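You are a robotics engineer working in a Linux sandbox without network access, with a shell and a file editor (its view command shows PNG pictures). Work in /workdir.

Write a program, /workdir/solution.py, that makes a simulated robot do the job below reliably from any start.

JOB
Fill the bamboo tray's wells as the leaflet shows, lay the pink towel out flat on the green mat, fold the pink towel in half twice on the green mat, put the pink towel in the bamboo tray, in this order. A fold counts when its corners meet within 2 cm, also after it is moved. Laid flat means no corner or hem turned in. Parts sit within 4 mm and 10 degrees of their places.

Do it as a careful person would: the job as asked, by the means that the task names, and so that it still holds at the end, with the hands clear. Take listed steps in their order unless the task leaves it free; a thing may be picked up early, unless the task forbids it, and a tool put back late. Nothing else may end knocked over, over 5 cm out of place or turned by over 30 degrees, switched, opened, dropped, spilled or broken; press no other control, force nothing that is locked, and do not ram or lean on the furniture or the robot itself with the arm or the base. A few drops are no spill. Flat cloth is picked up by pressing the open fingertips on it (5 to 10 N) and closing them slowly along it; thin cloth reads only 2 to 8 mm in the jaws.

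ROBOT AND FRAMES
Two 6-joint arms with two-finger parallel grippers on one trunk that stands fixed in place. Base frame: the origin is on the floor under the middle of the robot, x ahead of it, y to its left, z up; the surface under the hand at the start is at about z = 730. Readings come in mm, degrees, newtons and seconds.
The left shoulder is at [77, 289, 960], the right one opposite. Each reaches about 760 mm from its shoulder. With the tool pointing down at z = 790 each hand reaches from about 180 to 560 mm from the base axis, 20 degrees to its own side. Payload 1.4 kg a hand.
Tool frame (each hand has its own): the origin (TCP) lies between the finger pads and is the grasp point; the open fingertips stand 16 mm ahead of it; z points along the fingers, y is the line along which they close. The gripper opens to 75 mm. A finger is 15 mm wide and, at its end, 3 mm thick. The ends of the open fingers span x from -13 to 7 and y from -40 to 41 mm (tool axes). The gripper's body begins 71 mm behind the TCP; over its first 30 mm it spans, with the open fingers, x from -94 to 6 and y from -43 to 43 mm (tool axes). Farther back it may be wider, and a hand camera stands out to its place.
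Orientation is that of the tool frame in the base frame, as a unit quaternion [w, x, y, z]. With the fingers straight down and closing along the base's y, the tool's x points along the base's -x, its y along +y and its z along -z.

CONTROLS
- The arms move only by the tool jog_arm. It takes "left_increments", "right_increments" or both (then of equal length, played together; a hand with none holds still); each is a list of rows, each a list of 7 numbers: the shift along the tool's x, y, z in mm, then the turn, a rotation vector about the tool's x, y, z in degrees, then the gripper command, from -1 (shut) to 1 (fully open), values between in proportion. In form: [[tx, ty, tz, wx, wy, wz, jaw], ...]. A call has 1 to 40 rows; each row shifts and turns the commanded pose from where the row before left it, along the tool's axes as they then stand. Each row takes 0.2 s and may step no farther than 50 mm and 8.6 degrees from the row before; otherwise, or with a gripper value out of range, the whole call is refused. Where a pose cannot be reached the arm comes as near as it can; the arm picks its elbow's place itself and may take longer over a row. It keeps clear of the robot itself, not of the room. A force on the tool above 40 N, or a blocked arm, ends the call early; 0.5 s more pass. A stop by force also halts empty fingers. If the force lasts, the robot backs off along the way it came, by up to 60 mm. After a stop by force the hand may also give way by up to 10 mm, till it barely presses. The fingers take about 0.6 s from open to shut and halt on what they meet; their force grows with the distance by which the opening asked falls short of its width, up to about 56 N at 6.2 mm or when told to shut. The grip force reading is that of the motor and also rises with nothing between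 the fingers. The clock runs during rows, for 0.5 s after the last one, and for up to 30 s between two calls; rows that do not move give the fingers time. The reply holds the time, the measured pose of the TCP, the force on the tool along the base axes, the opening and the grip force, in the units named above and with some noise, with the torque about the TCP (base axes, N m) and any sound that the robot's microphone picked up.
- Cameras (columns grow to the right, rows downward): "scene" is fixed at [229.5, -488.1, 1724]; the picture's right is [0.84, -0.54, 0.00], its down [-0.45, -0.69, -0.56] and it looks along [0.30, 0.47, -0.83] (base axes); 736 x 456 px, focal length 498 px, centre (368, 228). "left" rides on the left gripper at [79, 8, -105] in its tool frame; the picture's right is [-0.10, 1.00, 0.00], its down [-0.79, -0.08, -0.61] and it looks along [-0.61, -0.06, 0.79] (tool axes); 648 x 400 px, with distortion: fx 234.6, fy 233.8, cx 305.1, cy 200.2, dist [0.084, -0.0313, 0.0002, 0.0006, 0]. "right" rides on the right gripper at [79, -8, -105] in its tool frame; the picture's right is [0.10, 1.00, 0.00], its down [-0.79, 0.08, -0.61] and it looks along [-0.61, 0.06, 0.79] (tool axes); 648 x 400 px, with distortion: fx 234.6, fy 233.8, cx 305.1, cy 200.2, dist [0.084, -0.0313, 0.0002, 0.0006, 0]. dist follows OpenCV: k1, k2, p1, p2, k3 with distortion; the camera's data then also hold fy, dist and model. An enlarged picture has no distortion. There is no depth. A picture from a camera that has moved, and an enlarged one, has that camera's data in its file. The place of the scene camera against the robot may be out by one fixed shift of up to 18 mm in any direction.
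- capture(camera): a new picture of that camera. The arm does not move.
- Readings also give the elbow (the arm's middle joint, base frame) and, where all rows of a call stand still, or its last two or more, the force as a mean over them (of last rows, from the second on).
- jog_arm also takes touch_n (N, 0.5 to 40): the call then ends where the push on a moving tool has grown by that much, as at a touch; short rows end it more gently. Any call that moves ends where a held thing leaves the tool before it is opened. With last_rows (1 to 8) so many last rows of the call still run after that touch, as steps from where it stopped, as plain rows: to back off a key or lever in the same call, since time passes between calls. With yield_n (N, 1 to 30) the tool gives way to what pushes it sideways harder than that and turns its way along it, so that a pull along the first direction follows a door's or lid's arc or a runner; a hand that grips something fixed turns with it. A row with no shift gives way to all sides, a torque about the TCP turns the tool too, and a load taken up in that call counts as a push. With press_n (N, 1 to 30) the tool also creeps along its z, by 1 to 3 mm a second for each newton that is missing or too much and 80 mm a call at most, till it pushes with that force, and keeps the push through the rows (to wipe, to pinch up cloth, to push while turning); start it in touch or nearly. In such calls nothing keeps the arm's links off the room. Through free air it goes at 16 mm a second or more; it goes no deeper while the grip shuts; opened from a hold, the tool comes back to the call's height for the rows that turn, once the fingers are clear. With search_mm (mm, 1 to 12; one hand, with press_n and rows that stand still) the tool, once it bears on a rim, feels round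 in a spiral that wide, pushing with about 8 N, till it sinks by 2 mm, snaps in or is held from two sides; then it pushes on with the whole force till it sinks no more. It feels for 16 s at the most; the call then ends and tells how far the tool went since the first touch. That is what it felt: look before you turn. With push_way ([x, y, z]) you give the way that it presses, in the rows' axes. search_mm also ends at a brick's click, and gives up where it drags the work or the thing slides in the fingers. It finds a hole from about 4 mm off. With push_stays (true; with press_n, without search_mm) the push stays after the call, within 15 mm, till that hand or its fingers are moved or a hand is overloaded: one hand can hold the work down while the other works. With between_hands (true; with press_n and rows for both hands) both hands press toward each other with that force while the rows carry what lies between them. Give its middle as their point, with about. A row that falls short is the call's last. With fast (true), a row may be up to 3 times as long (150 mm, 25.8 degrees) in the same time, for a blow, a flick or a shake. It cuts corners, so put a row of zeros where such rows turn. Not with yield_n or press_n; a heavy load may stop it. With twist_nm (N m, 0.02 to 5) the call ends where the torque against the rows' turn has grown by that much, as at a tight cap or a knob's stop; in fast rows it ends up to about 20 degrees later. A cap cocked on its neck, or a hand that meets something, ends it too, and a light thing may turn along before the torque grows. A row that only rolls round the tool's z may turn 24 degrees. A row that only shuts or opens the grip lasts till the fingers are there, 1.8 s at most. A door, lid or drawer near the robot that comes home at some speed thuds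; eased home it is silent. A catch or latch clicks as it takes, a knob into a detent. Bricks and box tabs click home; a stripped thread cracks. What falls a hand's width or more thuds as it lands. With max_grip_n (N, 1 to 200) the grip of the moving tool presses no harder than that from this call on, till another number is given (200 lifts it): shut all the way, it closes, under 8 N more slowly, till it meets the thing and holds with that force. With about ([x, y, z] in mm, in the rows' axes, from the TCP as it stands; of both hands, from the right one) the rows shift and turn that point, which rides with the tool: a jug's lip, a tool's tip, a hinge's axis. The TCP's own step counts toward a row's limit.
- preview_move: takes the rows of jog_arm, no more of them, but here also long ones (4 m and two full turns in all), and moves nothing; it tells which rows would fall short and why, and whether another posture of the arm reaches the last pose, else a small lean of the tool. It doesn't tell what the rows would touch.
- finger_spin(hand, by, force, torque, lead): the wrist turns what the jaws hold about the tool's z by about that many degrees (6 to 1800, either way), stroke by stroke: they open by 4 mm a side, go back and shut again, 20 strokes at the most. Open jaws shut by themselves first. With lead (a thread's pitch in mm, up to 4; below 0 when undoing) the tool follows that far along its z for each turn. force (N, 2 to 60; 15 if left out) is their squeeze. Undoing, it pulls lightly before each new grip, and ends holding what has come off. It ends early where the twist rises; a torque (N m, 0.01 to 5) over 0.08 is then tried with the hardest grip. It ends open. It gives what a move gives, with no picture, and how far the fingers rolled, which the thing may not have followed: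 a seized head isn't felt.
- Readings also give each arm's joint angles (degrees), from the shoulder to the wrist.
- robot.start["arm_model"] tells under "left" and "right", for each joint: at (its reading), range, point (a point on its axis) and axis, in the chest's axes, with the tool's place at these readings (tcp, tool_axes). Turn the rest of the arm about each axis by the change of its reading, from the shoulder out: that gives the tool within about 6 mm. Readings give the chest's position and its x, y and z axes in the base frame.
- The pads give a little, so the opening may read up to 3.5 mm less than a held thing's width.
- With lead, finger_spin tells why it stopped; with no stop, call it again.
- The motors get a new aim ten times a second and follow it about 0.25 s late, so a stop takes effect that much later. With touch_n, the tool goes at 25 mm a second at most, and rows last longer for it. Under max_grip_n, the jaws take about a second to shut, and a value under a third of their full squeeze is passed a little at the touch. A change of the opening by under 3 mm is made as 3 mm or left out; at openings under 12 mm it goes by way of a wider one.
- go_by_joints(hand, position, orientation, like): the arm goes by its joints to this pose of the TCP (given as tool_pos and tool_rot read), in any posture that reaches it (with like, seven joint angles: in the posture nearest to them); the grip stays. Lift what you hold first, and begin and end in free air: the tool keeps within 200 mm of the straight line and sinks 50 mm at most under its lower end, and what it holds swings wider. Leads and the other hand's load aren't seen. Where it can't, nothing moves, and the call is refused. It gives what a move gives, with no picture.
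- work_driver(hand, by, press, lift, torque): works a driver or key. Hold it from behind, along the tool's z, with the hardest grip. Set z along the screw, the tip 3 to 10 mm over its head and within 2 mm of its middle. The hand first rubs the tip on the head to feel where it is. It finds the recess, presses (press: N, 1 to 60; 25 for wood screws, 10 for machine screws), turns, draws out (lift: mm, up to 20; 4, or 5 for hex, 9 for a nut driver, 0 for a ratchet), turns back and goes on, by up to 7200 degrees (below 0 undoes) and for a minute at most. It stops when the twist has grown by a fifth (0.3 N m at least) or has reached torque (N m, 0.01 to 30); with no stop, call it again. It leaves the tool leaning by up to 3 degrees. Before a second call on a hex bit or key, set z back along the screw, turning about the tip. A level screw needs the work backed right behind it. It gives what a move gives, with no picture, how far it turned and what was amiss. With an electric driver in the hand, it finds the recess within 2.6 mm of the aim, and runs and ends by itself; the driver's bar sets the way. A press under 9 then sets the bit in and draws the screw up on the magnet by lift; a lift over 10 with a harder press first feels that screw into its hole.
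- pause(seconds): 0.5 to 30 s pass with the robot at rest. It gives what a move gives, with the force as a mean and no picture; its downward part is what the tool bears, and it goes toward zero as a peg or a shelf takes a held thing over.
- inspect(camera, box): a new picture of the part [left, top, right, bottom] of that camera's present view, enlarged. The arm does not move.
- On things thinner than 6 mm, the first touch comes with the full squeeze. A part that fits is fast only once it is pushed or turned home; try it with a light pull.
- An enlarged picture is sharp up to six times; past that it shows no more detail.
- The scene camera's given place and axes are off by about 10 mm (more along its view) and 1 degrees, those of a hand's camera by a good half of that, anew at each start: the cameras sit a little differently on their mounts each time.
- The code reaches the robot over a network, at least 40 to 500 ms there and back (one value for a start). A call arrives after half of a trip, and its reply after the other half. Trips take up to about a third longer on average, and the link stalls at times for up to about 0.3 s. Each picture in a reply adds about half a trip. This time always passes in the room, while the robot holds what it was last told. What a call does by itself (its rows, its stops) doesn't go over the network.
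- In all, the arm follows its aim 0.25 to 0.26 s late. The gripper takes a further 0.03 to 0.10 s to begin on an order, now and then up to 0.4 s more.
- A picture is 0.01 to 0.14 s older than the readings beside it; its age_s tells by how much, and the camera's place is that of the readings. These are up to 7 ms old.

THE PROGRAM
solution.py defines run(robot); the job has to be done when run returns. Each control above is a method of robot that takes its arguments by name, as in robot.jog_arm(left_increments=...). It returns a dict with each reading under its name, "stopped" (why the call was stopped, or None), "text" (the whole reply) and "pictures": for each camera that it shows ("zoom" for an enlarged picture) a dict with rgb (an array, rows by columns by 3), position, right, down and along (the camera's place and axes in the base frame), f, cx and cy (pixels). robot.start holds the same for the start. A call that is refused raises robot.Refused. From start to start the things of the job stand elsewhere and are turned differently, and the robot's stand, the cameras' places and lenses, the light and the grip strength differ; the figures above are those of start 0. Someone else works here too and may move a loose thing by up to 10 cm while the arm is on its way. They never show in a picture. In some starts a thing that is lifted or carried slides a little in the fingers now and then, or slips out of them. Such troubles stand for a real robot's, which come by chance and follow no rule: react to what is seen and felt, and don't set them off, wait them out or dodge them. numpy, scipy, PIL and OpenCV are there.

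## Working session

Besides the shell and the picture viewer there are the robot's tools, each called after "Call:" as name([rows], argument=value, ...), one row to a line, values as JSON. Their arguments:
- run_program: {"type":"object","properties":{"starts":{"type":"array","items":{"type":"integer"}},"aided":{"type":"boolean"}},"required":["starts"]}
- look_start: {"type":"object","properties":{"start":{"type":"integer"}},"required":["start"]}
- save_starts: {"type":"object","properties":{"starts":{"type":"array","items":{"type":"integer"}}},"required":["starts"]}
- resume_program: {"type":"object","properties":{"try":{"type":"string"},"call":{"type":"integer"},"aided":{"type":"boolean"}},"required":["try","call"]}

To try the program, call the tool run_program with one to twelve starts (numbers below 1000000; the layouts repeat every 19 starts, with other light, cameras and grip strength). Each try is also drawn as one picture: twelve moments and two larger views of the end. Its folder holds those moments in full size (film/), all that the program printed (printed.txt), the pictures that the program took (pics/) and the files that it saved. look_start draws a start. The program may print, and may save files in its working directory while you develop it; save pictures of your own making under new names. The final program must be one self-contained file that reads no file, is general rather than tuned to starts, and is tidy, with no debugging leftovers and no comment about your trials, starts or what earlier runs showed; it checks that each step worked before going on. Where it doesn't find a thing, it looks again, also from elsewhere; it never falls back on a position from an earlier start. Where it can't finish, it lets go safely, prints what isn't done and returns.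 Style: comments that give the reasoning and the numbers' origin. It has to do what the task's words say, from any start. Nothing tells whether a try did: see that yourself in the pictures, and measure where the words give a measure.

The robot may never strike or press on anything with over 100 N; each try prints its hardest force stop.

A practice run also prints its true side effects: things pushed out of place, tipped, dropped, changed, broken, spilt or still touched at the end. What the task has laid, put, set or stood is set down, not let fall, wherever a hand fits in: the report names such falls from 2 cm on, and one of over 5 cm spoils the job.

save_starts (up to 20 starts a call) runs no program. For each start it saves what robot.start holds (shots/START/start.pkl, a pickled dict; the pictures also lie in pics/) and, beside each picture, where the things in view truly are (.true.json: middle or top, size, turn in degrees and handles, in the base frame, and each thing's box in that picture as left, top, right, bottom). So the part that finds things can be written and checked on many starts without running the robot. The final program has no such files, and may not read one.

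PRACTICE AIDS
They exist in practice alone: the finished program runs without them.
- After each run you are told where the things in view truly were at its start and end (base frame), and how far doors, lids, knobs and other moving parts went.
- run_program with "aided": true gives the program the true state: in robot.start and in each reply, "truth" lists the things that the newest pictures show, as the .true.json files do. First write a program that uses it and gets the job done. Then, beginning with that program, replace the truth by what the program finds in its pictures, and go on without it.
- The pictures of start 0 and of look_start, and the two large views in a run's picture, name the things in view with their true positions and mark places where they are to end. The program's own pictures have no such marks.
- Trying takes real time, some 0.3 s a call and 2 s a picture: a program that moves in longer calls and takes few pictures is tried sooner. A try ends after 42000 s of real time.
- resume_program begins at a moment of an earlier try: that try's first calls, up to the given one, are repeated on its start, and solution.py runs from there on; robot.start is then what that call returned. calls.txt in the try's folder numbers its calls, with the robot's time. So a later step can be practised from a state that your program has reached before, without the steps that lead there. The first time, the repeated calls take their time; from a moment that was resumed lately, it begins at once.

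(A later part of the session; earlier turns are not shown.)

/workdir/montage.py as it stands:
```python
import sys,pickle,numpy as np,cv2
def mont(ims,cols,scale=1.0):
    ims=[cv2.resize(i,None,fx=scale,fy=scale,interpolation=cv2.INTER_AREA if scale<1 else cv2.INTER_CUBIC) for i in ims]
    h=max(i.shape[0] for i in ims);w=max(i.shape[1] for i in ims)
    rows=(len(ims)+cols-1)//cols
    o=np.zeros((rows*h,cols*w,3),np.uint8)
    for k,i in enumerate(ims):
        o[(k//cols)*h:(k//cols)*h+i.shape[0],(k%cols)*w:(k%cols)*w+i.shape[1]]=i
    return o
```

```bash
cd /workdir && cat t103.py; cat qs.py; grep -n "def dev_pinch" -A14 exphead.py; grep -n "def dev_quad" -A12 exphead.py;  python3 kv.py 111_start185 161,162,163,164,170 3 500
```

```text
import pickle,numpy as np,itertools,sys,re
from lib import *
np.set_printoptions(suppress=True,linewidth=220,precision=1)
R=pickle.load(open('flips.pkl','rb')); rows=[]
def sheet(o,way):
    c=Cloth.__new__(Cloth); c.outline=o; return Sheet(c,way)
for d in R:
    if 'T2' not in d or d['run'][:3]=='108': continue
    U,P,PS,T=(d[k][d['idx']] for k in('U','P','PS','T2'))
    def frame(o,C):
        c=C.mean(0)-o.mean(0); sh=sheet(o,turn(Z*-35)@unit(at_height(c,0))); return sh,np.stack([sh.along,sh.across]).T
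    su,AU=frame(d['outU'],d['U2']); sp,AP=frame(d['outP'],P); st,AT=frame(d['outT'],T)
    u,p,t=(U-U[0])@AU,(P-P[0])@AP,(T-T[0])@AT
    if abs(p).max()>30: continue
    pin=(d['tp']-P[0])@AP; f=lambda v:' '.join(f'{a:3.0f},{b:3.0f}' for a,b in np.reshape(v,(-1,2)))
    mx=max(length(a-b) for a in t for b in t)
    rows.append(dict(run=d['run'],u=u,p=p,t=t,pin=pin,w=d['wp'],mx=mx,dir0=bearing(sp.along),dir1=bearing(st.along),ps=(PS-d['tp'])@AP,z=PS[:,2]-730))
if __name__=='__main__':
  for r in sorted(rows,key=lambda r:r['pin'][1]):
    print(r['run'][:3]+r['run'][9:].ljust(4),'P',f(r['p'][1:]),'| dT',f((r['t']-r['p'])[1:]),'| m%2.0f'%r['mx'],'pin',f(r['pin']),'w%.1f'%r['w'],'dir %4.0f %4.0f'%(r['dir0'],r['dir1']),'| shut',f(r['ps']))
  D=np.array([(r['t']-r['p'])[1:].ravel() for r in rows]); print(len(D),D.mean(0),D.std(0))
  D=np.array([(r['p']-r['u'])[1:].ravel() for r in rows]); print(len(D),D.mean(0),D.std(0))
"""qs.py run...: one line per fold attempt"""
import re,glob,sys
for f in sorted(sum((glob.glob(f'runs/{r}_*/log.txt') for r in sys.argv[1:]),[])):
    L=open(f).read().split('\n'); out=f.split('/')[1][2:].replace('start','')
    for l in L:
        t=l.split(' ',2)[-1]
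        q=lambda:' '.join(f'{a},{b}' for a,b,c in re.findall(r'\((-?\d+), (-?\d+), (-?\d+)\)',t)[1:])+' m'+t.split('max ')[1]
        if t.startswith('VAR'): out+=' '+t[4:].replace('skew ','k')
        elif t.startswith('PAIR'): pass
        elif t.startswith('TOW '): out+=' T'
        elif t.startswith('SPREAD'): out+=' '+('O' if 'True' in t else 'I')+('' if '(27, 27)' in t or '(' not in t else t[t.index('('):].replace(' ',''))
        elif t.startswith('HEAD'): out+=' H'+t.split()[1]+':'
        elif t.startswith('SCRAMBLE'): out+=' |'+t.split()[1]
        elif t.startswith('SLIPPED'): out+='slip'
        elif t.startswith('RIM'): out+=' rim'
        elif t.startswith('FLAT'): out+='*'
        elif t.startswith('LEAN'): out+=' |F'
        elif t.startswith('F1'): out+=' '+','.join(t.split()[1:])
        elif t.startswith('W '): pass
        elif t.startswith('Q unrolled'): out+=' |U '+q()
        elif t.startswith('Q before'): out+=' |B '+q()
        elif t.startswith('Q free'): out+=' |T '+q()
        elif t.startswith('GAP'): out+=' g'+t.split()[1]
        elif t.startswith('SGAP'): out+=' s'+t.split()[1]
        elif t.startswith('UNDO'): out+=' ||undo'+t.split()[2]
        elif t.startswith('BACK'): out+=' BACK'+t.split()[1]
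        elif t.startswith('FETCH'): out+=' fetch'
        elif t.startswith('DONE'): out+=' [DONE]'
        elif t.startswith('SHAKE'): out+=' H'
        elif t.startswith('END drag'): out+=' d%.0f'%float(t.split()[2])
        elif t.startswith('OPEN'): out+=' O'
        elif t.startswith('ONE'): out+=' ONE'
        elif t.startswith('SHEET 0'): out+=' '+t.split()[3]
        elif t.startswith('TROUBLE'): out+=' !'
    print(out)
42:def dev_pinch(rig,hand,tag,p):
43-    s=''
44-    if tag=="shut": keep(tag,rig.snap(hand),tip=tip_of(rig,hand),width=rig.width[hand])
45-    if _D['truth'] and tag!='above':
46-        C=ccal(rig); t=tip_of(rig,hand); A=rig.pose(hand)[1]; h=unit(at_height(-A[:,0],0))
47-        for k in np.argsort(length(C-t))[:2]:
48-            if length(C[k]-t)<170: s+=f' c{k}'+str(vec((C[k]-t)@h,(C[k]-t)@np.cross(Z,h),C[k][2]-730).round())
49-    if tag!='above': note('PINCH',hand,tag,tip_of(rig,hand)-p,'w',rig.width[hand],s)
50-def dev_hang(rig):
51-    for hand in HANDS:
52-        keep('hang',rig.snap(hand),tip=tip_of(rig,hand),width=rig.width[hand])
53-    if not _D['truth']: return True
54-    for hand in HANDS:
55-        C=ccal(rig); t=tip_of(rig,hand)
56-        note('HANG',hand,*[f'c{k}'+str((C[k]-t).round())+f' {length(C[k]-t):.0f}' for k in np.argsort(length(C-t))[:2]])
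38:def dev_quad(tag,way):
39-    if not _D['truth']: return
40-    C=corners(); o=np.argsort(C[:,2]); s=np.cross(way,Z); P=C[:,:2]; mx=max(length(P[i]-P[j]) for i in range(4) for j in range(4))
41-    note('Q',tag,*[(int(round((C[k]-C[o[0]])@way)),int(round((C[k]-C[o[0]])@s)),int(C[k][2]-730)) for k in o],'max',int(round(mx)))
42-def dev_pinch(rig,hand,tag,p):
43-    s=''
44-    if tag=="shut": keep(tag,rig.snap(hand),tip=tip_of(rig,hand),width=rig.width[hand])
45-    if _D['truth'] and tag!='above':
46-        C=ccal(rig); t=tip_of(rig,hand); A=rig.pose(hand)[1]; h=unit(at_height(-A[:,0],0))
47-        for k in np.argsort(length(C-t))[:2]:
48-            if length(C[k]-t)<170: s+=f' c{k}'+str(vec((C[k]-t)@h,(C[k]-t)@np.cross(Z,h),C[k][2]-730).round())
49-    if tag!='above': note('PINCH',hand,tag,tip_of(rig,hand)-p,'w',rig.width[hand],s)
50-def dev_hang(rig):
```

View /workdir/v/a.png

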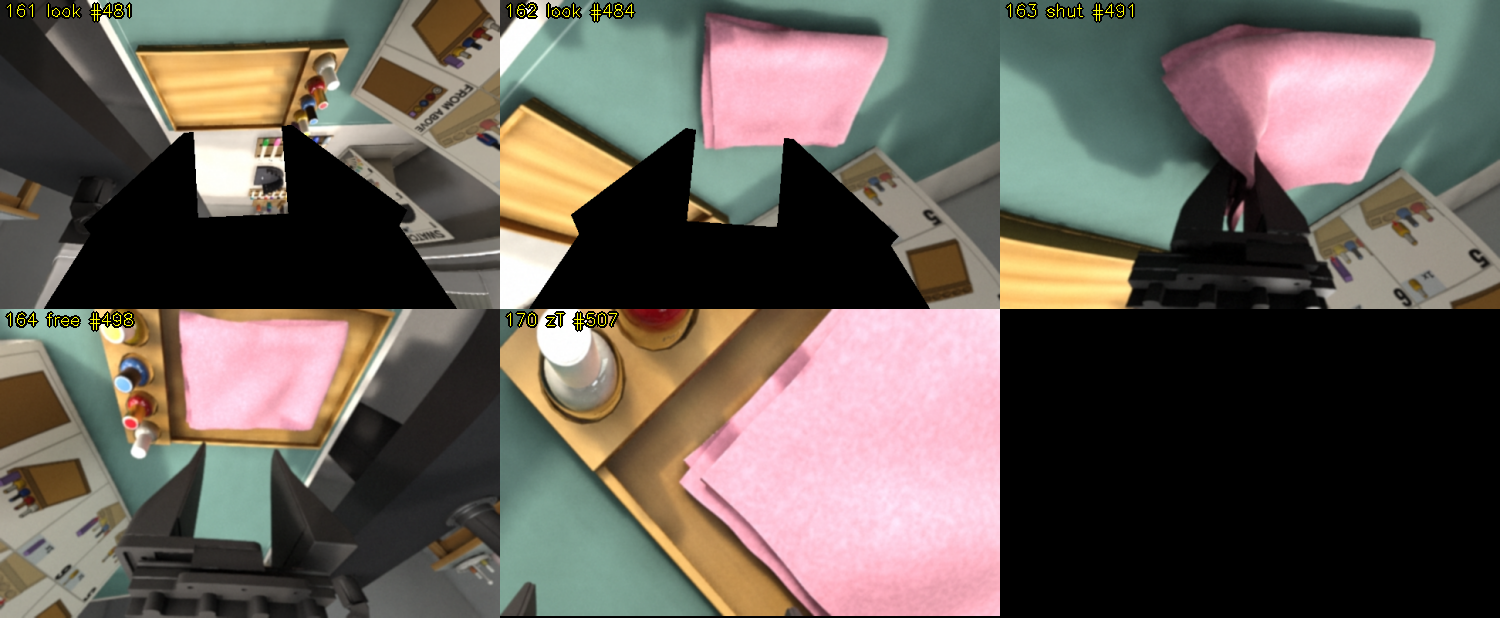

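```bash
cd /workdir && python3 qs.py 110 111 | cut -c1-330; grep -n "Q \|PINCH right" runs/111_start185/log.txt | tail -12
```

```text
0_161 30 T 55 58 O 115* |F 6,-7 5,-3 s5.7 s1.1 d6 e1p0 |U 5,-6 0,-11 -9,-11 m15 g17.0 |B 4,-7 -2,-13 -15,-14 m21 |T 10,0 3,-5 -9,-2 m19 g20.5 ||undo1.2 29 ||undo5.1 34 T 35 H 35 H 56 H 45 I 58 I(27,100) 50 I(100,100) 43 H 61 O 77 I 113* |F 2,-5 0,-4 s2.0 s0.6 d18 e0p0 |U 0,-4 5,0 -12,6 m18 g19.9 ||undo3.2 50 I 115* |F -1,-6 1,-2
0_162 35 T 63 O 115* |F 3,-6 5,0 s3.2 s1.2 d7 e0p1 |U 3,-5 5,-9 -3,-7 m10 g10.0 |B 4,-5 5,-9 -5,-9 m11 |T -13,3 7,-4 2,-2 m21 g4.9 g5.3 g6.6 g5.4 ||undo3.3 50 I 73 O 113 I 111 O 114* |F 1,-8 2,-2 s1.7 s1.0 d17 e1p1 |U 1,-8 19,-7 7,-9 m20 g12.2 |B 0,-8 16,-11 -3,-11 m19 |T -8,-12 9,-16 -6,-14 m18 g13.7 [DONE] ||undo4.3 54 I 113 O
0_163 35 T 67 O 116* |F 5,-5 8,-6 s9.7 s1.1 d9 e1p0 |U 4,-4 3,2 -7,2 m13 g14.3 |B 3,-5 1,0 -10,-1 m14 |T 11,-2 13,-1 3,3 m13 g11.5 [DONE] ||undo3.6 48 I(27,50) 66 O 115* |F 3,-7 5,-5 s7.6 s0.9 d6 e0p1 |U 2,-6 3,-5 -13,-3 m16 g16.1 |B 3,-7 3,-5 -15,-7 m17 |T 6,-8 6,-10 -13,-10 m19 g19.3 ||undo3.2 38 I(27,50) 73 O 114* |F 3,-6 -1,
0_164 31 T 58 O 113 O 114* |F 4,-4 -7,6 s9.3 s1.0 BACK3.8 d15 e1p1 |U -8,-7 10,1 -22,-6 m33 T 29 H 49 I 59 O 56 I 56 H 49 O 63 I 111* |F 10,-16 7,-9 s18.2 s0.9 d7 e1p1 |U 7,-9 8,-12 2,1 m14 g14.9 |B 7,-10 7,-14 -5,-2 m16 |T 10,-9 8,-15 1,-2 m17 g15.3 [DONE] ||undo3.0 48 I 58 Oslip 45 H 48 I 45 Oslip 33 T 22 H 41 H 63
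0_165 31 T 58 O(27,50) 105 O 114* |F 2,-7 3,-6 s0.9 s1.2 d6 e1p1 |U 1,-6 4,-7 -3,-4 m8 g9.0 |B 1,-7 3,-9 -7,-8 m10 |T 2,-5 7,-12 -3,-8 m14 g9.3 [DONE] ||undo3.5 52 I 55 O 113* |F 6,-1 4,-6 s0.8 s2.5 d5 e1p1 |U 4,-5 1,-5 -5,-2 m9 g11.5 |B 3,-6 -1,-5 -10,-6 m13 |T 8,0 3,-6 -9,-6 m18 g16.6 [DONE] ||undo3.4 50 I 70 O 115* |F 4,-10 4
0_166 32 T 61 O 114* |F 5,-3 7,-2 s6.9 s0.5 d1 e0p0 |U 5,-3 2,-2 -5,0 m10 g11.5 |B 4,-4 0,-4 -10,-3 m14 |T 10,-4 13,-3 9,0 m13 g5.0 g5.9 g4.4 g5.6 ||undo4.5 46 H 38 O 49 H 37 T 40 H 40 H 40 H 49 50 50 H 63 O 70 72 75 H 57 H 51 I 55 I(100,100) 51 H 56 H 49 Oslip 26 H
0_167 30 T 57 O 112 113 I 114* |F -1,-6 5,-5 s7.2 s0.2 BACK4.5 O 66 I 73 O 78 I 114* |F 0,-8 3,-5 s6.1 s1.1 d20 e0p0 |U 1,-8 1,-9 -12,-2 m15 g15.4 |B 1,-9 -2,-11 -19,-6 m20 |T 12,-8 12,-11 0,-3 m16 g14.8 [DONE] ||undo3.8 52 I 64 I(100,100) 56 I 69 H 36 O 55 O(100,100)slip 31 T 35 H 60 O 82 O(27,100) 77 I 114* |F 1,-11 4,-7 s8.4 
0_168 29 T 62 O 115* |F 7,-7 7,-6 s9.2 s1.1 d7 e1p1 |U 6,-5 4,-4 0,1 m8 g9.9 |B 5,-6 3,-5 -5,-2 m10 |T 11,-3 14,-3 9,3 m14 g7.8 g0.0 g8.0 g10.0 [DONE] ||undo4.3 41 I(27,100)slip 36 T 39 H 45 I 63 O(27,75)slip 46 H 41 I 37 I(100,100) 34 H 35 H 35 H 54 H 40 O 82 O(27,100) 82 I 114 O 114* |F 1,-1 6,-9 s10.3 s1.2 BACK4.6 d1 e0p0 |U 
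0_169 33 T 67 O 116* |F 4,-4 11,3 s9.9 s1.2 d13 e1p0 |U 3,-5 2,-1 -10,-1 m14 g15.3 |B 3,-4 1,-3 -16,-4 m19 |T 11,-3 11,-6 1,-2 m13 g10.6 [DONE] fetch 47 H 47 47 47 H 46 O 78 I 84 I(27,100) 83 H 56 H 43 O 51 O(100,100) 37 T 39 H 40 O 52 O(100,100) 71 I 112 O 113* |F 0,1 4,-7 s5.2 s3.3 d9 e1p0 |U 1,1 10,5 -6,4 m16
0_170 35 T 67 O 115* |F 6,-4 13,-2 s13.1 s0.8 d7 e0p1 |U 7,-4 13,1 -1,2 m14 ||undo3.6 47 I 115* |F 2,-8 2,-1 s2.6 s1.1 d8 e0p1 |U 2,-8 6,-9 -8,-9 m14 g13.7 |B 2,-7 6,-11 -10,-10 m16 |T 9,-2 10,-8 -5,-8 m15 g15.9 [DONE] ||undo3.6 51 I(27,50) 62 Oslip 26 T 36 H 42 H 57 H 47 O 55 O(27,100) 53 H 57 O 68 O(100,100)slip 26 H 58 H 48 O
0_175 33 T 60 O 110 O 115* |F 2,-7 6,4 s1.1 s0.9 d20 e0p1 |U -4,-6 3,2 -43,-15 m49 ||undo4.8 43 I 116* |F 7,-7 2,-9 s9.6 s2.5 d24 e1p1 |U -1,-10 8,6 -11,7 m20 g19.5 ||undo3.4 40 I 71 O 67 ! 67 H 55 I 67 I(100,100) 59 H 47 I 72 O 101 I 113* |F -1,-10 2,-8 s0.8 s0.5 d18 e1p0 |U -1,-10 5,-12 -5,-6 m13 g12.4 |B -1,-10 4,-13 -11,-10 
0_179 34 T 66 O 115* |F 2,-10 2,-5 s0.5 s1.0 d15 e1p0 |U 1,-9 6,-7 -16,0 m23 g25.5 ||undo4.1 52 I 114* |F -8,18 2,-7 s20.3 s1.9 d16 e1p1 |U 2,-6 11,-2 -13,12 m28 ||undo3.7 52 I 106 I 111* |F -2,-8 1,-5 s0.8 s1.3 d14 e1p1 |U -1,-7 5,-6 -65,3 m70 g44.7 ||undo2.4 59 I 103 I 107 108 I 114 116* |F 4,-5 1,2 s1.2 s1.1 d6 e0p1 |U 1,2 6,
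1_171 36 T 59 O 114* |F 1,-7 11,-3 s9.6 s1.3 d15 |U 1,-7 3,-8 -6,-10 m12 g9.3 |B 1,-7 2,-8 -11,-11 m15 lean-3 |T 8,-5 21,-7 16,-5 m22 g4.5 [DONE] ||undo2.9 47 H 44 O 57 I 55 I(100,100) 73 O 95 I 100 O 102 O 118* |F 5,-8 -7,6 s8.5 s1.7 d8 |U 4,-7 8,1 -7,0 m15
1_172 31 T 55 O 112 O 113* |F 3,-6 5,-5 s7.3 s1.2 d16 |U 3,-6 8,3 -7,1 m15 g15.3 |B 2,-6 8,0 -11,-1 m19 lean-18 |T 10,-6 16,1 2,2 m16 g9.1 [DONE] fetch 42 H 47 H 49 49 H 42 O 87 85 I 112 O 114* |F 2,-5 7,-5 s8.1 s0.7 d17 |U 0,-4 6,3 -110,6 m116 g10.1
1_173 35 T 60 O 109 O 115* |F 5,-5 6,-6 s8.4 s1.2 d21 |U 4,-5 13,-2 1,-3 m13 g13.7 |B 3,-5 11,-3 -4,-5 m16 lean-18 |T 11,4 11,4 4,5 m12 g8.5 [DONE] fetch 36 O 66 O(100,100) 71 O(27,100) 71 H 28 T 39 rim rim 39 H 39 H 49 O 71 I 114* |F
1_174 32 T 70 O 116* |F 8,-6 9,-8 s11.6 s0.8 BACK4.2 d10 |U 6,-5 8,-7 -5,-13 m14 g14.4 |B 6,-5 8,-10 -7,-15 m17 lean-3 |T 9,-5 13,-12 -1,-14 m18 g40.7 fetch 34 T 32 H 53 54 54 H 43 I 59 O 86 I 114* |F 3,-7 1,-10 s0.2 s1.5 d20 |U 0,-9 11,-6 1,1 m13 g14.3
1_176 33 T 57 O 114 O 114* |F 5,-4 5,-5 s6.9 s1.5 d18 |U 2,-4 8,3 -3,1 m11 g13.1 |B 3,-4 8,1 -4,-3 m12 lean-18 |T 10,-2 7,-4 0,-6 m10 g10.5 [DONE] ||undo3.7 49 O 109* |F 3,-6 0,-2 s1.3 s2.1 d12 |U 1,-3 3,-6 -8,-2 m12 g12.6 |B 0,-4 2,-7 -11,-5 m13 lean-18 |T 4,-4 7,-2 -4,1 m12 g12.5 [DONE]
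1_177 33 T 59 O(75,27) 111 I 113* |F 1,-16 7,-9 s10.5 s0.6 d14 |U 0,-16 10,-9 -5,-3 m16 g17.2 |B 1,-16 10,-12 -8,-5 m19 lean-3 |T 1,-18 13,-13 -1,-8 m18 g14.2 [DONE] ||undo3.5 54 H 44 I 90 I(27,100) 89 H 88 H 65 H 52 I 75 I(27,100) 77 I(100,100) 90 O 96 I
1_178 30 T 64 Oslip 42 H 58 O 65 O(100,100) 60 H 34 O 84 H 37 O 73 O(27,100) 72 H 63 H 58 H 47 H 42 O 63 H 39 H 40 I 113* |F
1_180 30 T 58 O 115* |F 5,-7 8,-4 s8.6 s0.7 d8 |U 4,-7 4,-3 -24,-3 m28 ||undo3.8 48 I 113* |F 7,-5 3,-10 s8.8 s1.1 d19 |U 2,-9 -1,-8 -11,-7 m13 g14.2 |B 2,-9 -1,-8 -14,-8 m16 lean-18 |T 11,-3 7,-5 0,-2 m11 g11.8 [DONE]
1_181
1_183 33 T 61 O 114 O 115* |F 3,-6 4,0 s1.7 s1.2 d16 |U 3,-5 22,2 4,2 m22 g19.4 ||undo3.7 55 I 112 O 115* |F 2,-2 -2,-8 s2.0 s0.5 d15 |U -2,-8 5,-9 -4,-6 m10 g10.6 |B -1,-8 3,-11 -14,-9 m17 lean-3 |T 7,-10 7,-16 -9,-9 m17 g18.2 [DONE]
1_185 32 T 61 O 117* |F 6,-4 7,-8 s10.4 s1.6 d10 |U 5,-4 -186,-10 -34,10 m191 ||undo4.4 70 72 O 91 I 115* |F 5,-7 3,-6 s8.5 s1.8 d17 |U 4,-5 3,-6 -6,-1 m11 g12.3 |B 3,-6 1,-8 -11,-4 m14 lean-3 |T 41,-13 34,-20 31,-14 m43 g9.7 [DONE]
1_188 33 T 67 O 115 I 112* |F -3,-9 3,-4 s1.1 s1.0 d17 |U -3,-8 -97,-5 -75,-9 m97 g33.0 ||undo3.1 47 I 95 O 114* |F 2,-7 -3,-7 s1.4 s3.6 d14 |U 0,-7 5,-7 -5,-1 m12 g12.4 |B 0,-7 4,-7 -14,-5 m18 lean-18 |T 7,-4 12,-4 -7,0 m19 g20.1 fetch 57 O 63 I 65 H 59 I 75 I 113* |F
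522:#393 700s PINCH right shut [ 0.4 16.6  8.4] w 3.4  c0[-12. -16.   2.]
563:#422 772s PINCH right pressed [-0.9 -0.8  3.3] w 50.0  c3[ -32. -133.    7.] c0[  7. 138.   3.]
565:#424 780s PINCH right shut [-0.7 -1.5  2.6] w 6.6  c3[ -32. -114.    7.] c0[ -1. 120.   3.]
610:#458 848s Q low (0, 0, 3) (3, -5, 12) (-101, 25, 42) (-66, 3, 52) max 108
616:#463 855s Q unrolled (0, 0, 3) (4, -5, 11) (3, -6, 17) (-6, -1, 24) max 11
623:#467 863s Q seen (0, 0, 3) (3, -5, 11) (2, -6, 17) (-6, 0, 24) max 11
641:#479 891s Q seen (0, 0, 3) (3, -6, 11) (1, -8, 16) (-11, -4, 24) max 14
646:#482 898s Q before (0, 0, 3) (3, -6, 11) (1, -8, 16) (-11, -4, 24) max 14
655:#489 911s PINCH right pressed [-1.5  1.1  9.4] w 74.6  c2[ 50. -26.   3.] c3[ 55. -17.  24.]
657:#491 915s PINCH right shut [10.3 16.1 11.4] w 10.9  c2[ 38. -17.  11.] c1[ 45. -20.  18.]
666:#498 945s Q free (0, 0, 8) (41, -13, 9) (34, -20, 10) (31, -14, 24) max 43
673:#502 956s Q seen (0, 0, 8) (43, -9, 9) (36, -16, 10) (33, -10, 24) max 43
```

```bash
cd /workdir && python3 kv.py 111_start172 | tr ' ' '\n' | tail -32 | tr '\n' ' '; echo; tail -22 runs/111_start172/log.txt | cut -c1-170; sed -n 1,401p p3_move.py | grep -n "def " 
```

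```text
193:look#598 194:cloth#598 195:look#601 196:shut#608 197:look#610 198:shut#617 199:look#625 200:look#627 201:cloth#627 202:look#630 203:shut#635 204:look#637 205:shut#644 206:hang#648 207:hang#649 208:look#655 209:look#657 210:cloth#657 211:look#659 212:zS#660 213:look#662 214:zS#663 215:look#666 216:shut#673 217:end#676 218:low#678 219:unrolled#683 220:look#685 221:look#687 222:cloth#687 223:look#689 224:zT#690 
#687 1442s Q seen (0, 0, 3) (0, -4, 8) (6, 2, 24) (-110, 10, 30) max 116
#688 1447s   jog 17  l [321.0, 359.8, 856.4] F[-2.1, -0.7, 1.5] w75.1 g0.1 r [257.0, -404.5, 981.6] F[1.9, 0.1, 0.7] w74.5 g0.1 
#689 1447s observe 1 [72 24  0] 96 4.0
#690 1447s GAP 10.1 true 116.0 30 left
#690 1447s PUT inf 85.1 0.2
#691 1452s   jog 11  l [351.1, 286.4, 848.5] F[2.4, -0.4, -0.3] w75.1 g0.0 r [256.9, -404.5, 981.9] F[2.5, 0.8, 0.6] w74.5 g0.1 
#692 1453s   jog 5  l [348.7, 287.9, 782.1] F[-0.1, -0.1, 1.2] w75.1 g0.1 
#693 1456s   jog 8 {'press_n': 3, 'push_way': [-0.004, 0.008, 1.0]} l [350.2, 287.5, 774.0] F[-0.4, 0.3, 1.7] w75.1 g0.0 
#693 1456s SLIDE (array([407.8, 130. , 730. ]), np.float64(154.91411405803467)) -90 [342.  284.7 756.5]
#694 1463s   jog 32 {'press_n': 3} l [406.3, 127.9, 762.7] F[-1.2, 2.1, 7.1] w74.8 g0.1 
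#694 1463s SLID [401.7 132.9 748.3] [-1.2, 2.1, 7.1]
#695 1465s   jog 6  l [411.1, 125.4, 851.5] F[1.2, 0.3, -1.0] w75.1 g0.0 
#695 1465s Traceback (most recent call last):
  File "solution.py", line 2757, in run
    apart = fold_towel(rig, heap.outline[::15] if heap.area
                       else circle(at_height(heap.mat, MAT_Z), 200, 12)[:, 0])
  File "solution.py", line 2604, in fold_towel
    raise Trouble("the towel does not come to lie as it should")
<run_path>.Trouble: the towel does not come to lie as it should

#696 1468s   jog 12  l [249.6, 401.8, 976.2] F[2.1, 0.7, 1.5] w75.1 g0.1 r [257.3, -404.1, 981.2] F[-0.2, 0.1, 0.2] w74.5 g0.1 
#696 1468s real time 3034.1
21:def eased(count):
32:    def __init__(self, robot):
44:    def _read(self, reply):
52:    def pose(self, hand):
55:    def joints_for(self, hand, place, axes):
58:    def room(self, hand, place, axes):
86:    def _rows(self, hand, joint_rows, openings):
104:    def play(self, joint_rows, openings=None, rest=0, **options):
127:    def move(self, paths, speed=150.0, openings=None, rest=0, **options):
150:    def _arc(self, hand, goal, count, bulge):
163:    def travel(self, goals, openings=None, rest=1):
189:    def settle(self, goals, within=1.0, tries=4):
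198:    def shift(self, offsets, speed=100.0, **options):
203:    def grip(self, openings, **options):
209:    def snap(self, hand, box=None):
217:    def look(self, hand):
226:    def close_up(self, picture, points, margin):
249:def mirrored(hand, place, heading, pitch, roll):
254:def rest_pose(hand):
259:def fit_best(calibration, part, spread, guesses, pictures, outline):
273:def adopt(calibration, fit, pictures):
279:def fit_mat(rig, pictures):
293:def fit_tray(rig, pictures):
307:def refit_tray(rig, pictures):
318:def survey(rig):
345:def other(hand):
349:def near_other(hand, point):
354:def look_over(rig, points, earlier=(), backs=(30, 110, 190, 270), heights=(380, 310)):
383:def look_from(rig, eye, target):
```

```bash
cd /workdir && python3 kv.py 111_start172 219,220,221,223,224 3 560
```

```text
(no output)
```

View /workdir/v/a.png

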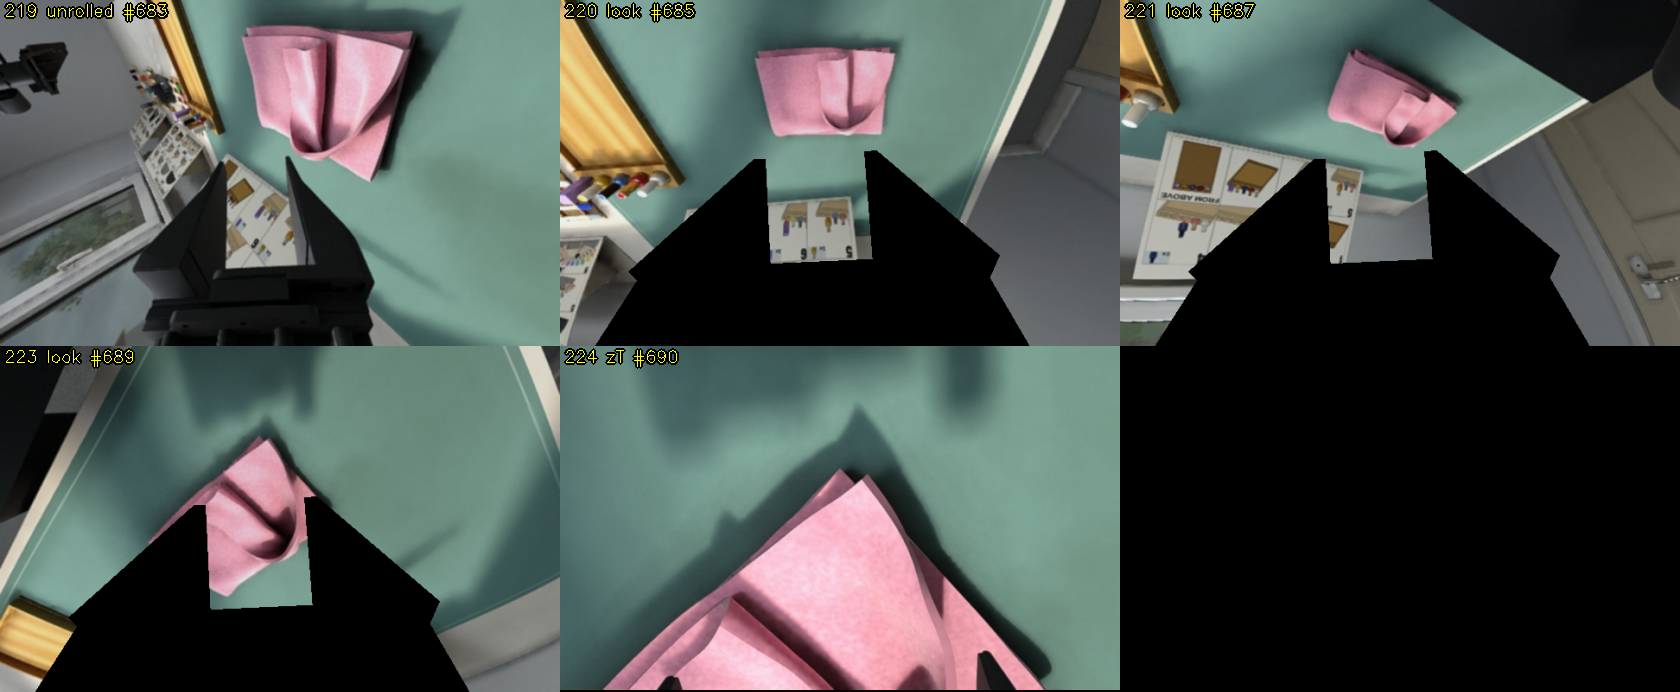

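```bash
cd /workdir && cat p3_move.py
```

```text
# ---------------------------------------------------------------------------------------------
# Moving. All poses here are true ones; the calibration turns them into the robot's own.
# ---------------------------------------------------------------------------------------------

# How far friction leaves each joint behind its command, measured on moves through free air.
LAG = vec(0.08, 0.28, 0.2, 0.42, 0.35, 0.42)
ROW_SECONDS, ROWS_A_CALL = 0.2, 40
FULL_OPENING = 75.0
PARTS_TOP = 816.0  # no part stands higher, in the tray or in its well
# The hand's bulk in tool axes, from the job's text: fingertips, the corners of the gripper's
# body with its rails, the camera, and the wrist's motors.
HAND_POINTS = np.array(
    [(x, y, 16) for x in (-13, 7) for y in (-12, 12)]
    + [(x, y, z) for x in (-94, 6) for y in (-55, 55) for z in (-71, -101)]
    + [(x, y, z) for x in (62, 102) for y in (-28, 28) for z in (-85, -128)]
    + [(-44 + x, y, -180) for x, y in ((-70, 0), (70, 0), (0, -70), (0, 70))], float)


def eased(count):
    """`count` fractions up to 1 that speed up over the first two rows and slow down over the last
    three, so that the soft joints do not overshoot and what hangs in the hand does not swing."""
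    k = np.arange(count)
    speed = np.minimum(1, np.minimum((k + 1) / 2.5, (count - k) / 3.5))
    return np.cumsum(speed) / speed.sum()


class Rig:
    """The robot, with what is known about it and the table."""

    def __init__(self, robot):
        self.robot = robot
        self.calibration = Calibration(robot.start)
        self.leaflet = None
        self.standing = [(0, 0, *TRAY_HALF)]  # where parts stand in the tray: u, v and half sizes
        self.missed = collections.defaultdict(list)  # for each part, where it was sought in vain
        self.joints, self.width, self.jaw, self.aim = {}, {}, {}, {}
        self._read(robot.start)
        for hand in HANDS:
            self.aim[hand] = self.joints[hand]
            self.jaw[hand] = min(self.width[hand] + 0.5, FULL_OPENING)

    def _read(self, reply):
        self.reply = reply
        for hand in HANDS:
            if hand + "_tool_pos" in reply:
                self.joints[hand] = inverse(hand, vec(*reply[hand + "_tool_pos"]),
                                            from_quaternion(reply[hand + "_tool_rot"]))
                self.width[hand] = reply[hand + "_width"]

    def pose(self, hand):
        return forward(hand, self.joints[hand] + self.calibration.offsets(hand))

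    def joints_for(self, hand, place, axes):
        return inverse(hand, place, axes) - self.calibration.offsets(hand)

    def room(self, hand, place, axes):
        """How freely the hand can take this pose: the least of its joints' room (degrees) and of
        half its distance (mm) from the things around. Below zero it can't."""
        q = self.joints_for(hand, place, axes)
        if joint_room(q) < 0:
            return joint_room(q)
        points = place + HAND_POINTS @ axes.T
        # The robot keeps its hands off the beam by its own readings, and 11 mm farther than here.
        read_place, read_axes = forward(hand, q)
        both = np.vstack([points, read_place + HAND_POINTS @ read_axes.T - 11 * X])
        gaps = [np.maximum(both[:, 0] - BEAM_FRONT - 15, both[:, 2] - BEAM_TOP - 10).min(),
                points[4:12, 2].min() - MAT_Z - 8, points[12:, 2].min() - MAT_Z - 25]
        # It does not keep the camera off the shoulder and the upper arm, 55 mm in radius.
        upper_arm = UPPER_ARM * (turn(Z * q[0]) @ turn(Y * q[1]))[:, 2]
        from_shoulder = points - ARM_BASE[hand]
        part = np.clip(from_shoulder @ upper_arm / UPPER_ARM**2, 0, 1)
        gaps.append(length(from_shoulder - part[:, None] * upper_arm).min() - 80)
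        if self.leaflet is not None:
            # It leans back by about 25 degrees and is 265 mm high; 15 mm are kept from it.
            u, v, z = from_base(self.leaflet, points).T
            gaps.append(np.max([0.4 * (z - MAT_Z) - u, abs(v) - LEAFLET_HALF,
                                z - MAT_Z - 265], 0).min() - 15)
        u, v, z = from_base(self.calibration.tray, points[4:]).T
        for at_u, at_v, half_u, half_v, top in [(0, 0, *TRAY_HALF, RACK_Z)] + [
                (*box, PARTS_TOP) for box in self.standing]:
            gaps.append(np.max([abs(u - at_u) - half_u, abs(v - at_v) - half_v, z - top], 0).min() - 6)
        return min(joint_room(q), min(gaps) / 2)

    def _rows(self, hand, joint_rows, openings):
        """jog_arm rows that lead the joints through these angles. Each joint is commanded ahead
        by its lag, to the side that it moves to. Also gives how far each joint last went one way."""
        before = self.joints[hand]
        lead, run = self.aim[hand] - before, np.zeros(6)
        place, axes = forward(hand, before + lead)
        rows = []
        for q, opening in zip(joint_rows, openings):
            step = q - before
            run = np.where(step * run < 0, 0, run) + step
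            lead = lead + (LAG * np.sign(step) - lead) * (1 - np.exp(-abs(step) / 0.2))
            new_place, new_axes = forward(hand, q + lead)
            rows.append([*((new_place - place) @ axes), *turn_vector(axes.T @ new_axes),
                         2 * opening / FULL_OPENING - 1])
            before, place, axes = q, new_place, new_axes
        self.aim[hand], self.jaw[hand] = before + lead, openings[-1]
        return [[round(float(number), 4) for number in row] for row in rows], run

    def play(self, joint_rows, openings=None, rest=0, **options):
        """Runs rows of joint angles for one hand or both, then `rest` still rows. `openings`
        gives a hand's opening in mm, as one number or one for each row. True if nothing stopped it."""
        rows, runs = {}, {}
        for hand, qs in joint_rows.items():
            opening = np.broadcast_to((openings or {}).get(hand, self.jaw[hand]), len(qs))
            rows[hand], runs[hand] = self._rows(hand, [*qs] + [qs[-1]] * rest,
                                                [*opening] + [opening[-1]] * rest)
        for first in range(0, len(qs) + rest, ROWS_A_CALL):
            self._read(self.robot.jog_arm(**{hand + "_increments": some[first:first + ROWS_A_CALL]
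                                             for hand, some in rows.items()}, **options))
            if self.reply["stopped"]:
                break
        # The command itself is not reported. After a stop or a press it is where the hand is;
        # otherwise a joint that has been moving shows by how much the reckoning has drifted.
        for hand, run in runs.items():
            lead, due = self.aim[hand] - self.joints[hand], LAG * np.sign(run)
            lead = np.where(abs(run) > 1, due + np.clip((lead - due) / 2, -LAG, LAG),
                            np.clip(lead, -1.5 * LAG, 1.5 * LAG))
            self.aim[hand] = self.joints[hand] + lead * (not self.reply["stopped"]
                                                         and "press_n" not in options)
        return not self.reply["stopped"]

    def move(self, paths, speed=150.0, openings=None, rest=0, **options):
        """Leads one hand or both in straight lines through lists of poses, equally many for each.
        `speed` is in mm a second; turning by a degree takes as long as going 5 mm."""
        keys = {hand: [self.pose(hand), *poses] for hand, poses in paths.items()}
        legs = np.max([[max(length(b[0] - a[0]), 5 * length(turn_vector(a[1].T @ b[1])), 1e-3)
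                        for a, b in zip(poses, poses[1:])] for poses in keys.values()], 0)
        steady = legs.sum() / (speed * ROW_SECONDS)
        count = math.ceil(steady + min(2.2, 2 * steady))
        phases = np.interp(eased(count) * legs.sum(), np.r_[0, np.cumsum(legs)],
                           range(len(legs) + 1))
        joint_rows = {hand: [] for hand in keys}
        for hand, poses in keys.items():
            for phase in phases:
                leg = min(int(phase), len(legs) - 1)
                (a, a_axes), (b, b_axes), part = poses[leg], poses[leg + 1], phase - leg
                q = self.joints_for(hand, a + part * (b - a),
                                    a_axes @ turn(part * turn_vector(a_axes.T @ b_axes)))
                if joint_room(q) < min(-3, joint_room(self.joints[hand]) - 1):
                    note("out of reach", hand, a + part * (b - a), q)  # DEV
                    raise Trouble(f"the way is out of the {hand} arm's reach")
                joint_rows[hand].append(q)
        return self.play(joint_rows, openings, rest, **options)

    def _arc(self, hand, goal, count, bulge):
        """Joint angles from here to the goal's, which always stays within reach. The way is lifted
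        where it would dip below the lower of its ends, and bulges (outward, upward) in its middle."""
        start, rows = self.joints[hand], []
        floor = min(forward(hand, start)[0][2], forward(hand, goal)[0][2], 900)
        for part in eased(count):
            q = start + part * (goal - start)
            place, axes = forward(hand, q)
            place = at_height(place, max(place[2], floor))
            rows.append(inverse(hand, place + math.sin(math.pi * part)
                                * (bulge[0] * toward(q[0]) + bulge[1] * Z), axes))
        return rows

    def travel(self, goals, openings=None, rest=1):
        """Takes empty hands to poses, each by the first way that has room, or else the roomiest."""
        ways = {}
        for hand, pose in goals.items():
            goal, options = self.joints_for(hand, *pose), []
            enough = min(0, self.room(hand, *self.pose(hand)), self.room(hand, *pose)) - 1
            for bulge in ((0, 0), (0, 60), (60, 40), (-60, 60), (120, 60), (60, 140), (-60, 140)):
                options.append((min(self.room(hand, *forward(hand, q + self.calibration.offsets(hand)))
                                    for q in self._arc(hand, goal, 20, bulge)), bulge))
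                if options[-1][0] >= enough:
                    break
            if len(options) > 1: note("bulge", hand, options)  # DEV
            ways[hand] = goal, max(options)[1]
        for count in range(3, 120):
            joint_rows, longest = {}, 0
            for hand, (goal, bulge) in ways.items():
                joint_rows[hand] = self._arc(hand, goal, count, bulge)
                poses = [forward(hand, q) for q in [self.joints[hand], *joint_rows[hand]]]
                longest = max([longest] + [max(length(b[0] - a[0]) / 44,
                                               length(turn_vector(a[1].T @ b[1])) / 6.8)
                                           for a, b in zip(poses, poses[1:])])
            if longest <= 1:  # rows stay short of jog_arm's limits, with the lead added
                break
        if not self.play(joint_rows, openings, rest):
            raise Trouble("an arm was stopped on its way: " + self.reply["stopped"])

    def settle(self, goals, within=1.0, tries=4):
        """Corrects until the readings put the fingertips within so many mm of their goals."""
        for _ in range(tries):
            off = {hand: [pose] for hand, pose in goals.items()
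                   if length(self.pose(hand)[0] - pose[0]) > within}
            if not off:
                return
            self.move(off, speed=60)

    def shift(self, offsets, speed=100.0, **options):
        """Moves hands by offsets, without turning them."""
        return self.move({hand: [(self.pose(hand)[0] + offset, self.pose(hand)[1])]
                          for hand, offset in offsets.items()}, speed, **options)

    def grip(self, openings, **options):
        """Only opens or shuts: each hand goes through its openings (mm), one a row."""
        openings = {hand: np.atleast_1d(some) for hand, some in openings.items()}
        return self.play({hand: [self.joints[hand]] * len(some) for hand, some in openings.items()},
                         openings, **options)

    def snap(self, hand, box=None):
        """A picture from a hand's camera; with `box`, that part of it enlarged."""
        if box is None:
            data = self.robot.capture(camera=hand)["pictures"][hand]
        else:
            data = self.robot.inspect(camera=hand, box=[int(b) for b in box])["pictures"]["zoom"]
        return self.calibration.take(data, hand)

    def look(self, hand):
        """A whole picture with the hand itself blacked out, placed by the edges it shows."""
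        picture = self.snap(hand)
        picture.rgb[picture.hand_mask(self.width[hand])] = 0
        self.calibration.loosen_tray()
        picture.fitted = self.calibration.observe(picture)
        keep("look", picture)  # DEV
        return picture

    def close_up(self, picture, points, margin):
        """An enlarged picture of the points, from where the whole `picture` was just taken."""
        pixels = picture.project(np.asarray(points))
        low = np.clip(pixels.min(0) - margin, 0, picture.size - 40)
        high = np.clip(pixels.max(0) + margin, low + 40, picture.size)
        close = self.snap(picture.hand, [*low, *high])
        keep("close", close)  # DEV
        return close


# ---------------------------------------------------------------------------------------------
# The first look round
# ---------------------------------------------------------------------------------------------

SIDE = {"left": 1, "right": -1}
TIPS_BOX = (195, 110, 415, 246)  # holds both open fingertips wherever the camera sits on its mount
# Views for the left hand, mirrored for the right: place, heading, pitch and roll. They are high
# above the table, on its near half, and differ in every joint so that the offsets show.
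SURVEY_VIEWS = (((260, 210, 1000), 0, 8, 0), ((330, 330, 990), -50, 10, 12),
                ((300, 170, 960), 35, 5, -12), ((370, 260, 930), -10, 12, 0))
SPARE_VIEWS = (((300, 480, 1000), -20, 12, 0), ((380, 180, 1020), 60, 15, 0))


def mirrored(hand, place, heading, pitch, roll):
    s = SIDE[hand]
    return vec(*place) * (1, s, 1), attitude(s * heading, pitch, s * roll)


def rest_pose(hand):
    """Above the near edge of the table on the hand's own side, out of the other's way."""
    return mirrored(hand, (250, 400, 980), 10, 5, 0)


def fit_best(calibration, part, spread, guesses, pictures, outline):
    """Fits the pictures from each guess of the mat's or the tray's pose. Gives, best first, how
    many points of that outline fitted and the calibration that goes with it."""
    before, fits = (calibration.state, calibration.cov), []
    for guess in guesses:
        calibration.state, calibration.cov = before[0].copy(), before[1].copy()
        calibration.forget(part, spread, guess)
        fitted = calibration.observe(*pictures)
        fits.append((fitted[outline], calibration.state, calibration.cov))
    calibration.state, calibration.cov = before
    note("fits", guesses, [int(fit[0]) for fit in fits])  # DEV
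    return sorted(fits, key=lambda fit: -fit[0])


def adopt(calibration, fit, pictures):
    calibration.state, calibration.cov = fit[1:]
    for picture in pictures:
        calibration.observe(picture)


def fit_mat(rig, pictures):
    """Finds the mat and fits it to the pictures. Uncalibrated views disagree by centimetres, so
    besides the best placement the best one square to the robot is tried, for either hand's views."""
    guesses = [find_mat(pictures, range(-20, 21, 2)), find_mat(pictures, [0])]
    guesses += [find_mat([p for p in pictures if p.hand == hand], [0]) for hand in HANDS]
    guesses = [guess for k, guess in enumerate(guesses)
               if all(length((guess - other) * (1, 1, 6)) > 30 for other in guesses[:k])]
    best = fit_best(rig.calibration, Calibration.MAT, (25, 25, 3), guesses, pictures, 0)[0]
    found = best[0] > 35 * len(pictures)  # a true fit has 60 points a picture or more
    if found:
        adopt(rig.calibration, best, pictures)
    return found


def fit_tray(rig, pictures):
    """Finds the tray anew and fits it to the pictures. The end with the wells is the one at which
    clearly more of their rims fit."""
    pose = find_tray(pictures)
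    if pose is None:
        return False
    best, other = fit_best(rig.calibration, Calibration.TRAY, (15, 15, 4),
                           [pose, pose - 180 * Z], pictures, 2)
    found = best[0] > 30 + 1.5 * other[0]
    if found:
        adopt(rig.calibration, best, pictures)
    return found


def refit_tray(rig, pictures):
    """Fits a tray that has been shifted. Its wells may be filled by now, so the end that has them
    is taken to point about as it did."""
    pose = find_tray(pictures)
    if pose is not None:
        pose[2] = rig.calibration.tray[2] + wrap(pose[2] - rig.calibration.tray[2], 180)
        best, = fit_best(rig.calibration, Calibration.TRAY, (15, 15, 4), [pose], pictures, 1)
        if best[0] > 30 * len(pictures):
            adopt(rig.calibration, best, pictures)


def survey(rig):
    """Calibrates both hands and finds the mat, the tray and the leaflet. Gives the pictures."""
    calibration = rig.calibration
    pictures, tip_views, uncalibrated = [], {hand: [] for hand in HANDS}, set(HANDS)
    for number, view in enumerate(SURVEY_VIEWS + SPARE_VIEWS, 1):
        rig.travel({hand: mirrored(hand, *view) for hand in HANDS},
                   {hand: FULL_OPENING for hand in HANDS}, rest=2)
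        for hand in HANDS:
            pictures.append(rig.snap(hand))
            if hand in uncalibrated:
                tip_views[hand].append(rig.snap(hand, TIPS_BOX))
        if number < len(SURVEY_VIEWS):
            continue
        for hand in sorted(uncalibrated):
            if any(calibration.fit_fingertips(tip_views[hand][-1], tips) for tips in find_fingertips(tip_views[hand])):
                uncalibrated.remove(hand)
        for picture in pictures:
            calibration.pose(picture)
            if picture.hand not in uncalibrated:
                picture.rgb[picture.hand_mask(FULL_OPENING)] = 0
        if not uncalibrated and fit_mat(rig, pictures) and fit_tray(rig, pictures):
            rig.leaflet = find_leaflet(pictures)
            for picture in pictures: keep("survey", picture)  # DEV
            return pictures
    raise Trouble("the fingertips, the mat or the tray could not be made out")


def other(hand):
    return HANDS[hand == "left"]


def near_other(hand, point):
    """Whether a hand over this point would come too near the other one at its rest."""
    return length((point - rest_pose(other(hand))[0])[:2]) < 230


def look_over(rig, points, earlier=(), backs=(30, 110, 190, 270), heights=(380, 310)):
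    """Takes an empty hand to where its camera sees the most of the points, as steeply as it can
    and from another side than the earlier pictures did, and gives the picture. The camera may stand
    at these distances back from the points' middle and at these heights over the mat."""
    middle, options = points.mean(0), []
    for hand in HANDS:
        radial = bearing(middle - ARM_BASE[hand])
        mount, mount_axes = rig.calibration.camera_in_tool(hand)
        for swing, back, height in itertools.product((0, -35, 35, -70, 70), backs, heights):
            eye = at_height(middle, MAT_Z + height) - back * toward(radial + swing)
            # The picture is clear of the fingers from the tool's axis to 38 degrees ahead of it.
            axes = attitude(radial + swing, math.degrees(math.atan2(back, height)) - 19)
            pose = eye - axes @ mount, axes
            if rig.room(hand, *pose) < 3 or near_other(hand, pose[0]):
                continue
            local = (points - eye) @ axes @ mount_axes
            across, down = local[:, 0] / local[:, 2], local[:, 1] / local[:, 2]
            seen = ((abs(across) < 1.1) & (down > -0.76) & ~behind_beam(points, eye)
                    & (down < np.where(abs(across) < 0.15, 0.3, -0.15)))
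            fresh = min([length(eye - picture.place) for picture in earlier] + [220]) / 220
            options.append((seen.mean() + 0.6 * fresh - back / 1000 - abs(swing) / 700
                            - length(pose[0] - rig.pose(hand)[0]) / 4000, hand, pose))
    if not options:
        raise Trouble("no camera can be brought over the place to be looked at")
    _, hand, pose = max(options, key=lambda option: option[0])
    rig.travel({hand: pose, other(hand): rest_pose(other(hand))}, {hand: FULL_OPENING}, rest=2)
    return rig.look(hand)


def look_from(rig, eye, target):
    """Takes an empty hand's camera to `eye`, turned so that the target shows ahead of the fingers,
    and gives the picture. None if neither hand can."""
    options = []
    for hand in HANDS:
        mount, mount_axes = rig.calibration.camera_in_tool(hand)
        for swing, pitch, roll in itertools.product(range(-105, 106, 15), range(-30, 51, 10), range(-40, 41, 20)):
            axes = attitude(bearing(target - ARM_BASE[hand]) + swing, pitch, roll)
            pose = eye - axes @ mount, axes
            across, down, along = (target - eye) @ axes @ mount_axes
            if (abs(across) < 0.9 * along and -0.62 * along < down < -0.3 * along
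                    and not near_other(hand, pose[0]) and rig.room(hand, *pose) > 1):
                options.append((30 * abs(across / along) - 60 * down / along + (abs(pitch) + abs(roll)) / 4
                                + abs(swing) / 10 + length(pose[0] - rig.pose(hand)[0]) / 40, hand, pose))
    if not options:
        return None
    _, hand, pose = min(options, key=lambda option: option[0])
    rig.travel({hand: pose, other(hand): rest_pose(other(hand))}, {hand: FULL_OPENING}, rest=2)
    return rig.look(hand)
```

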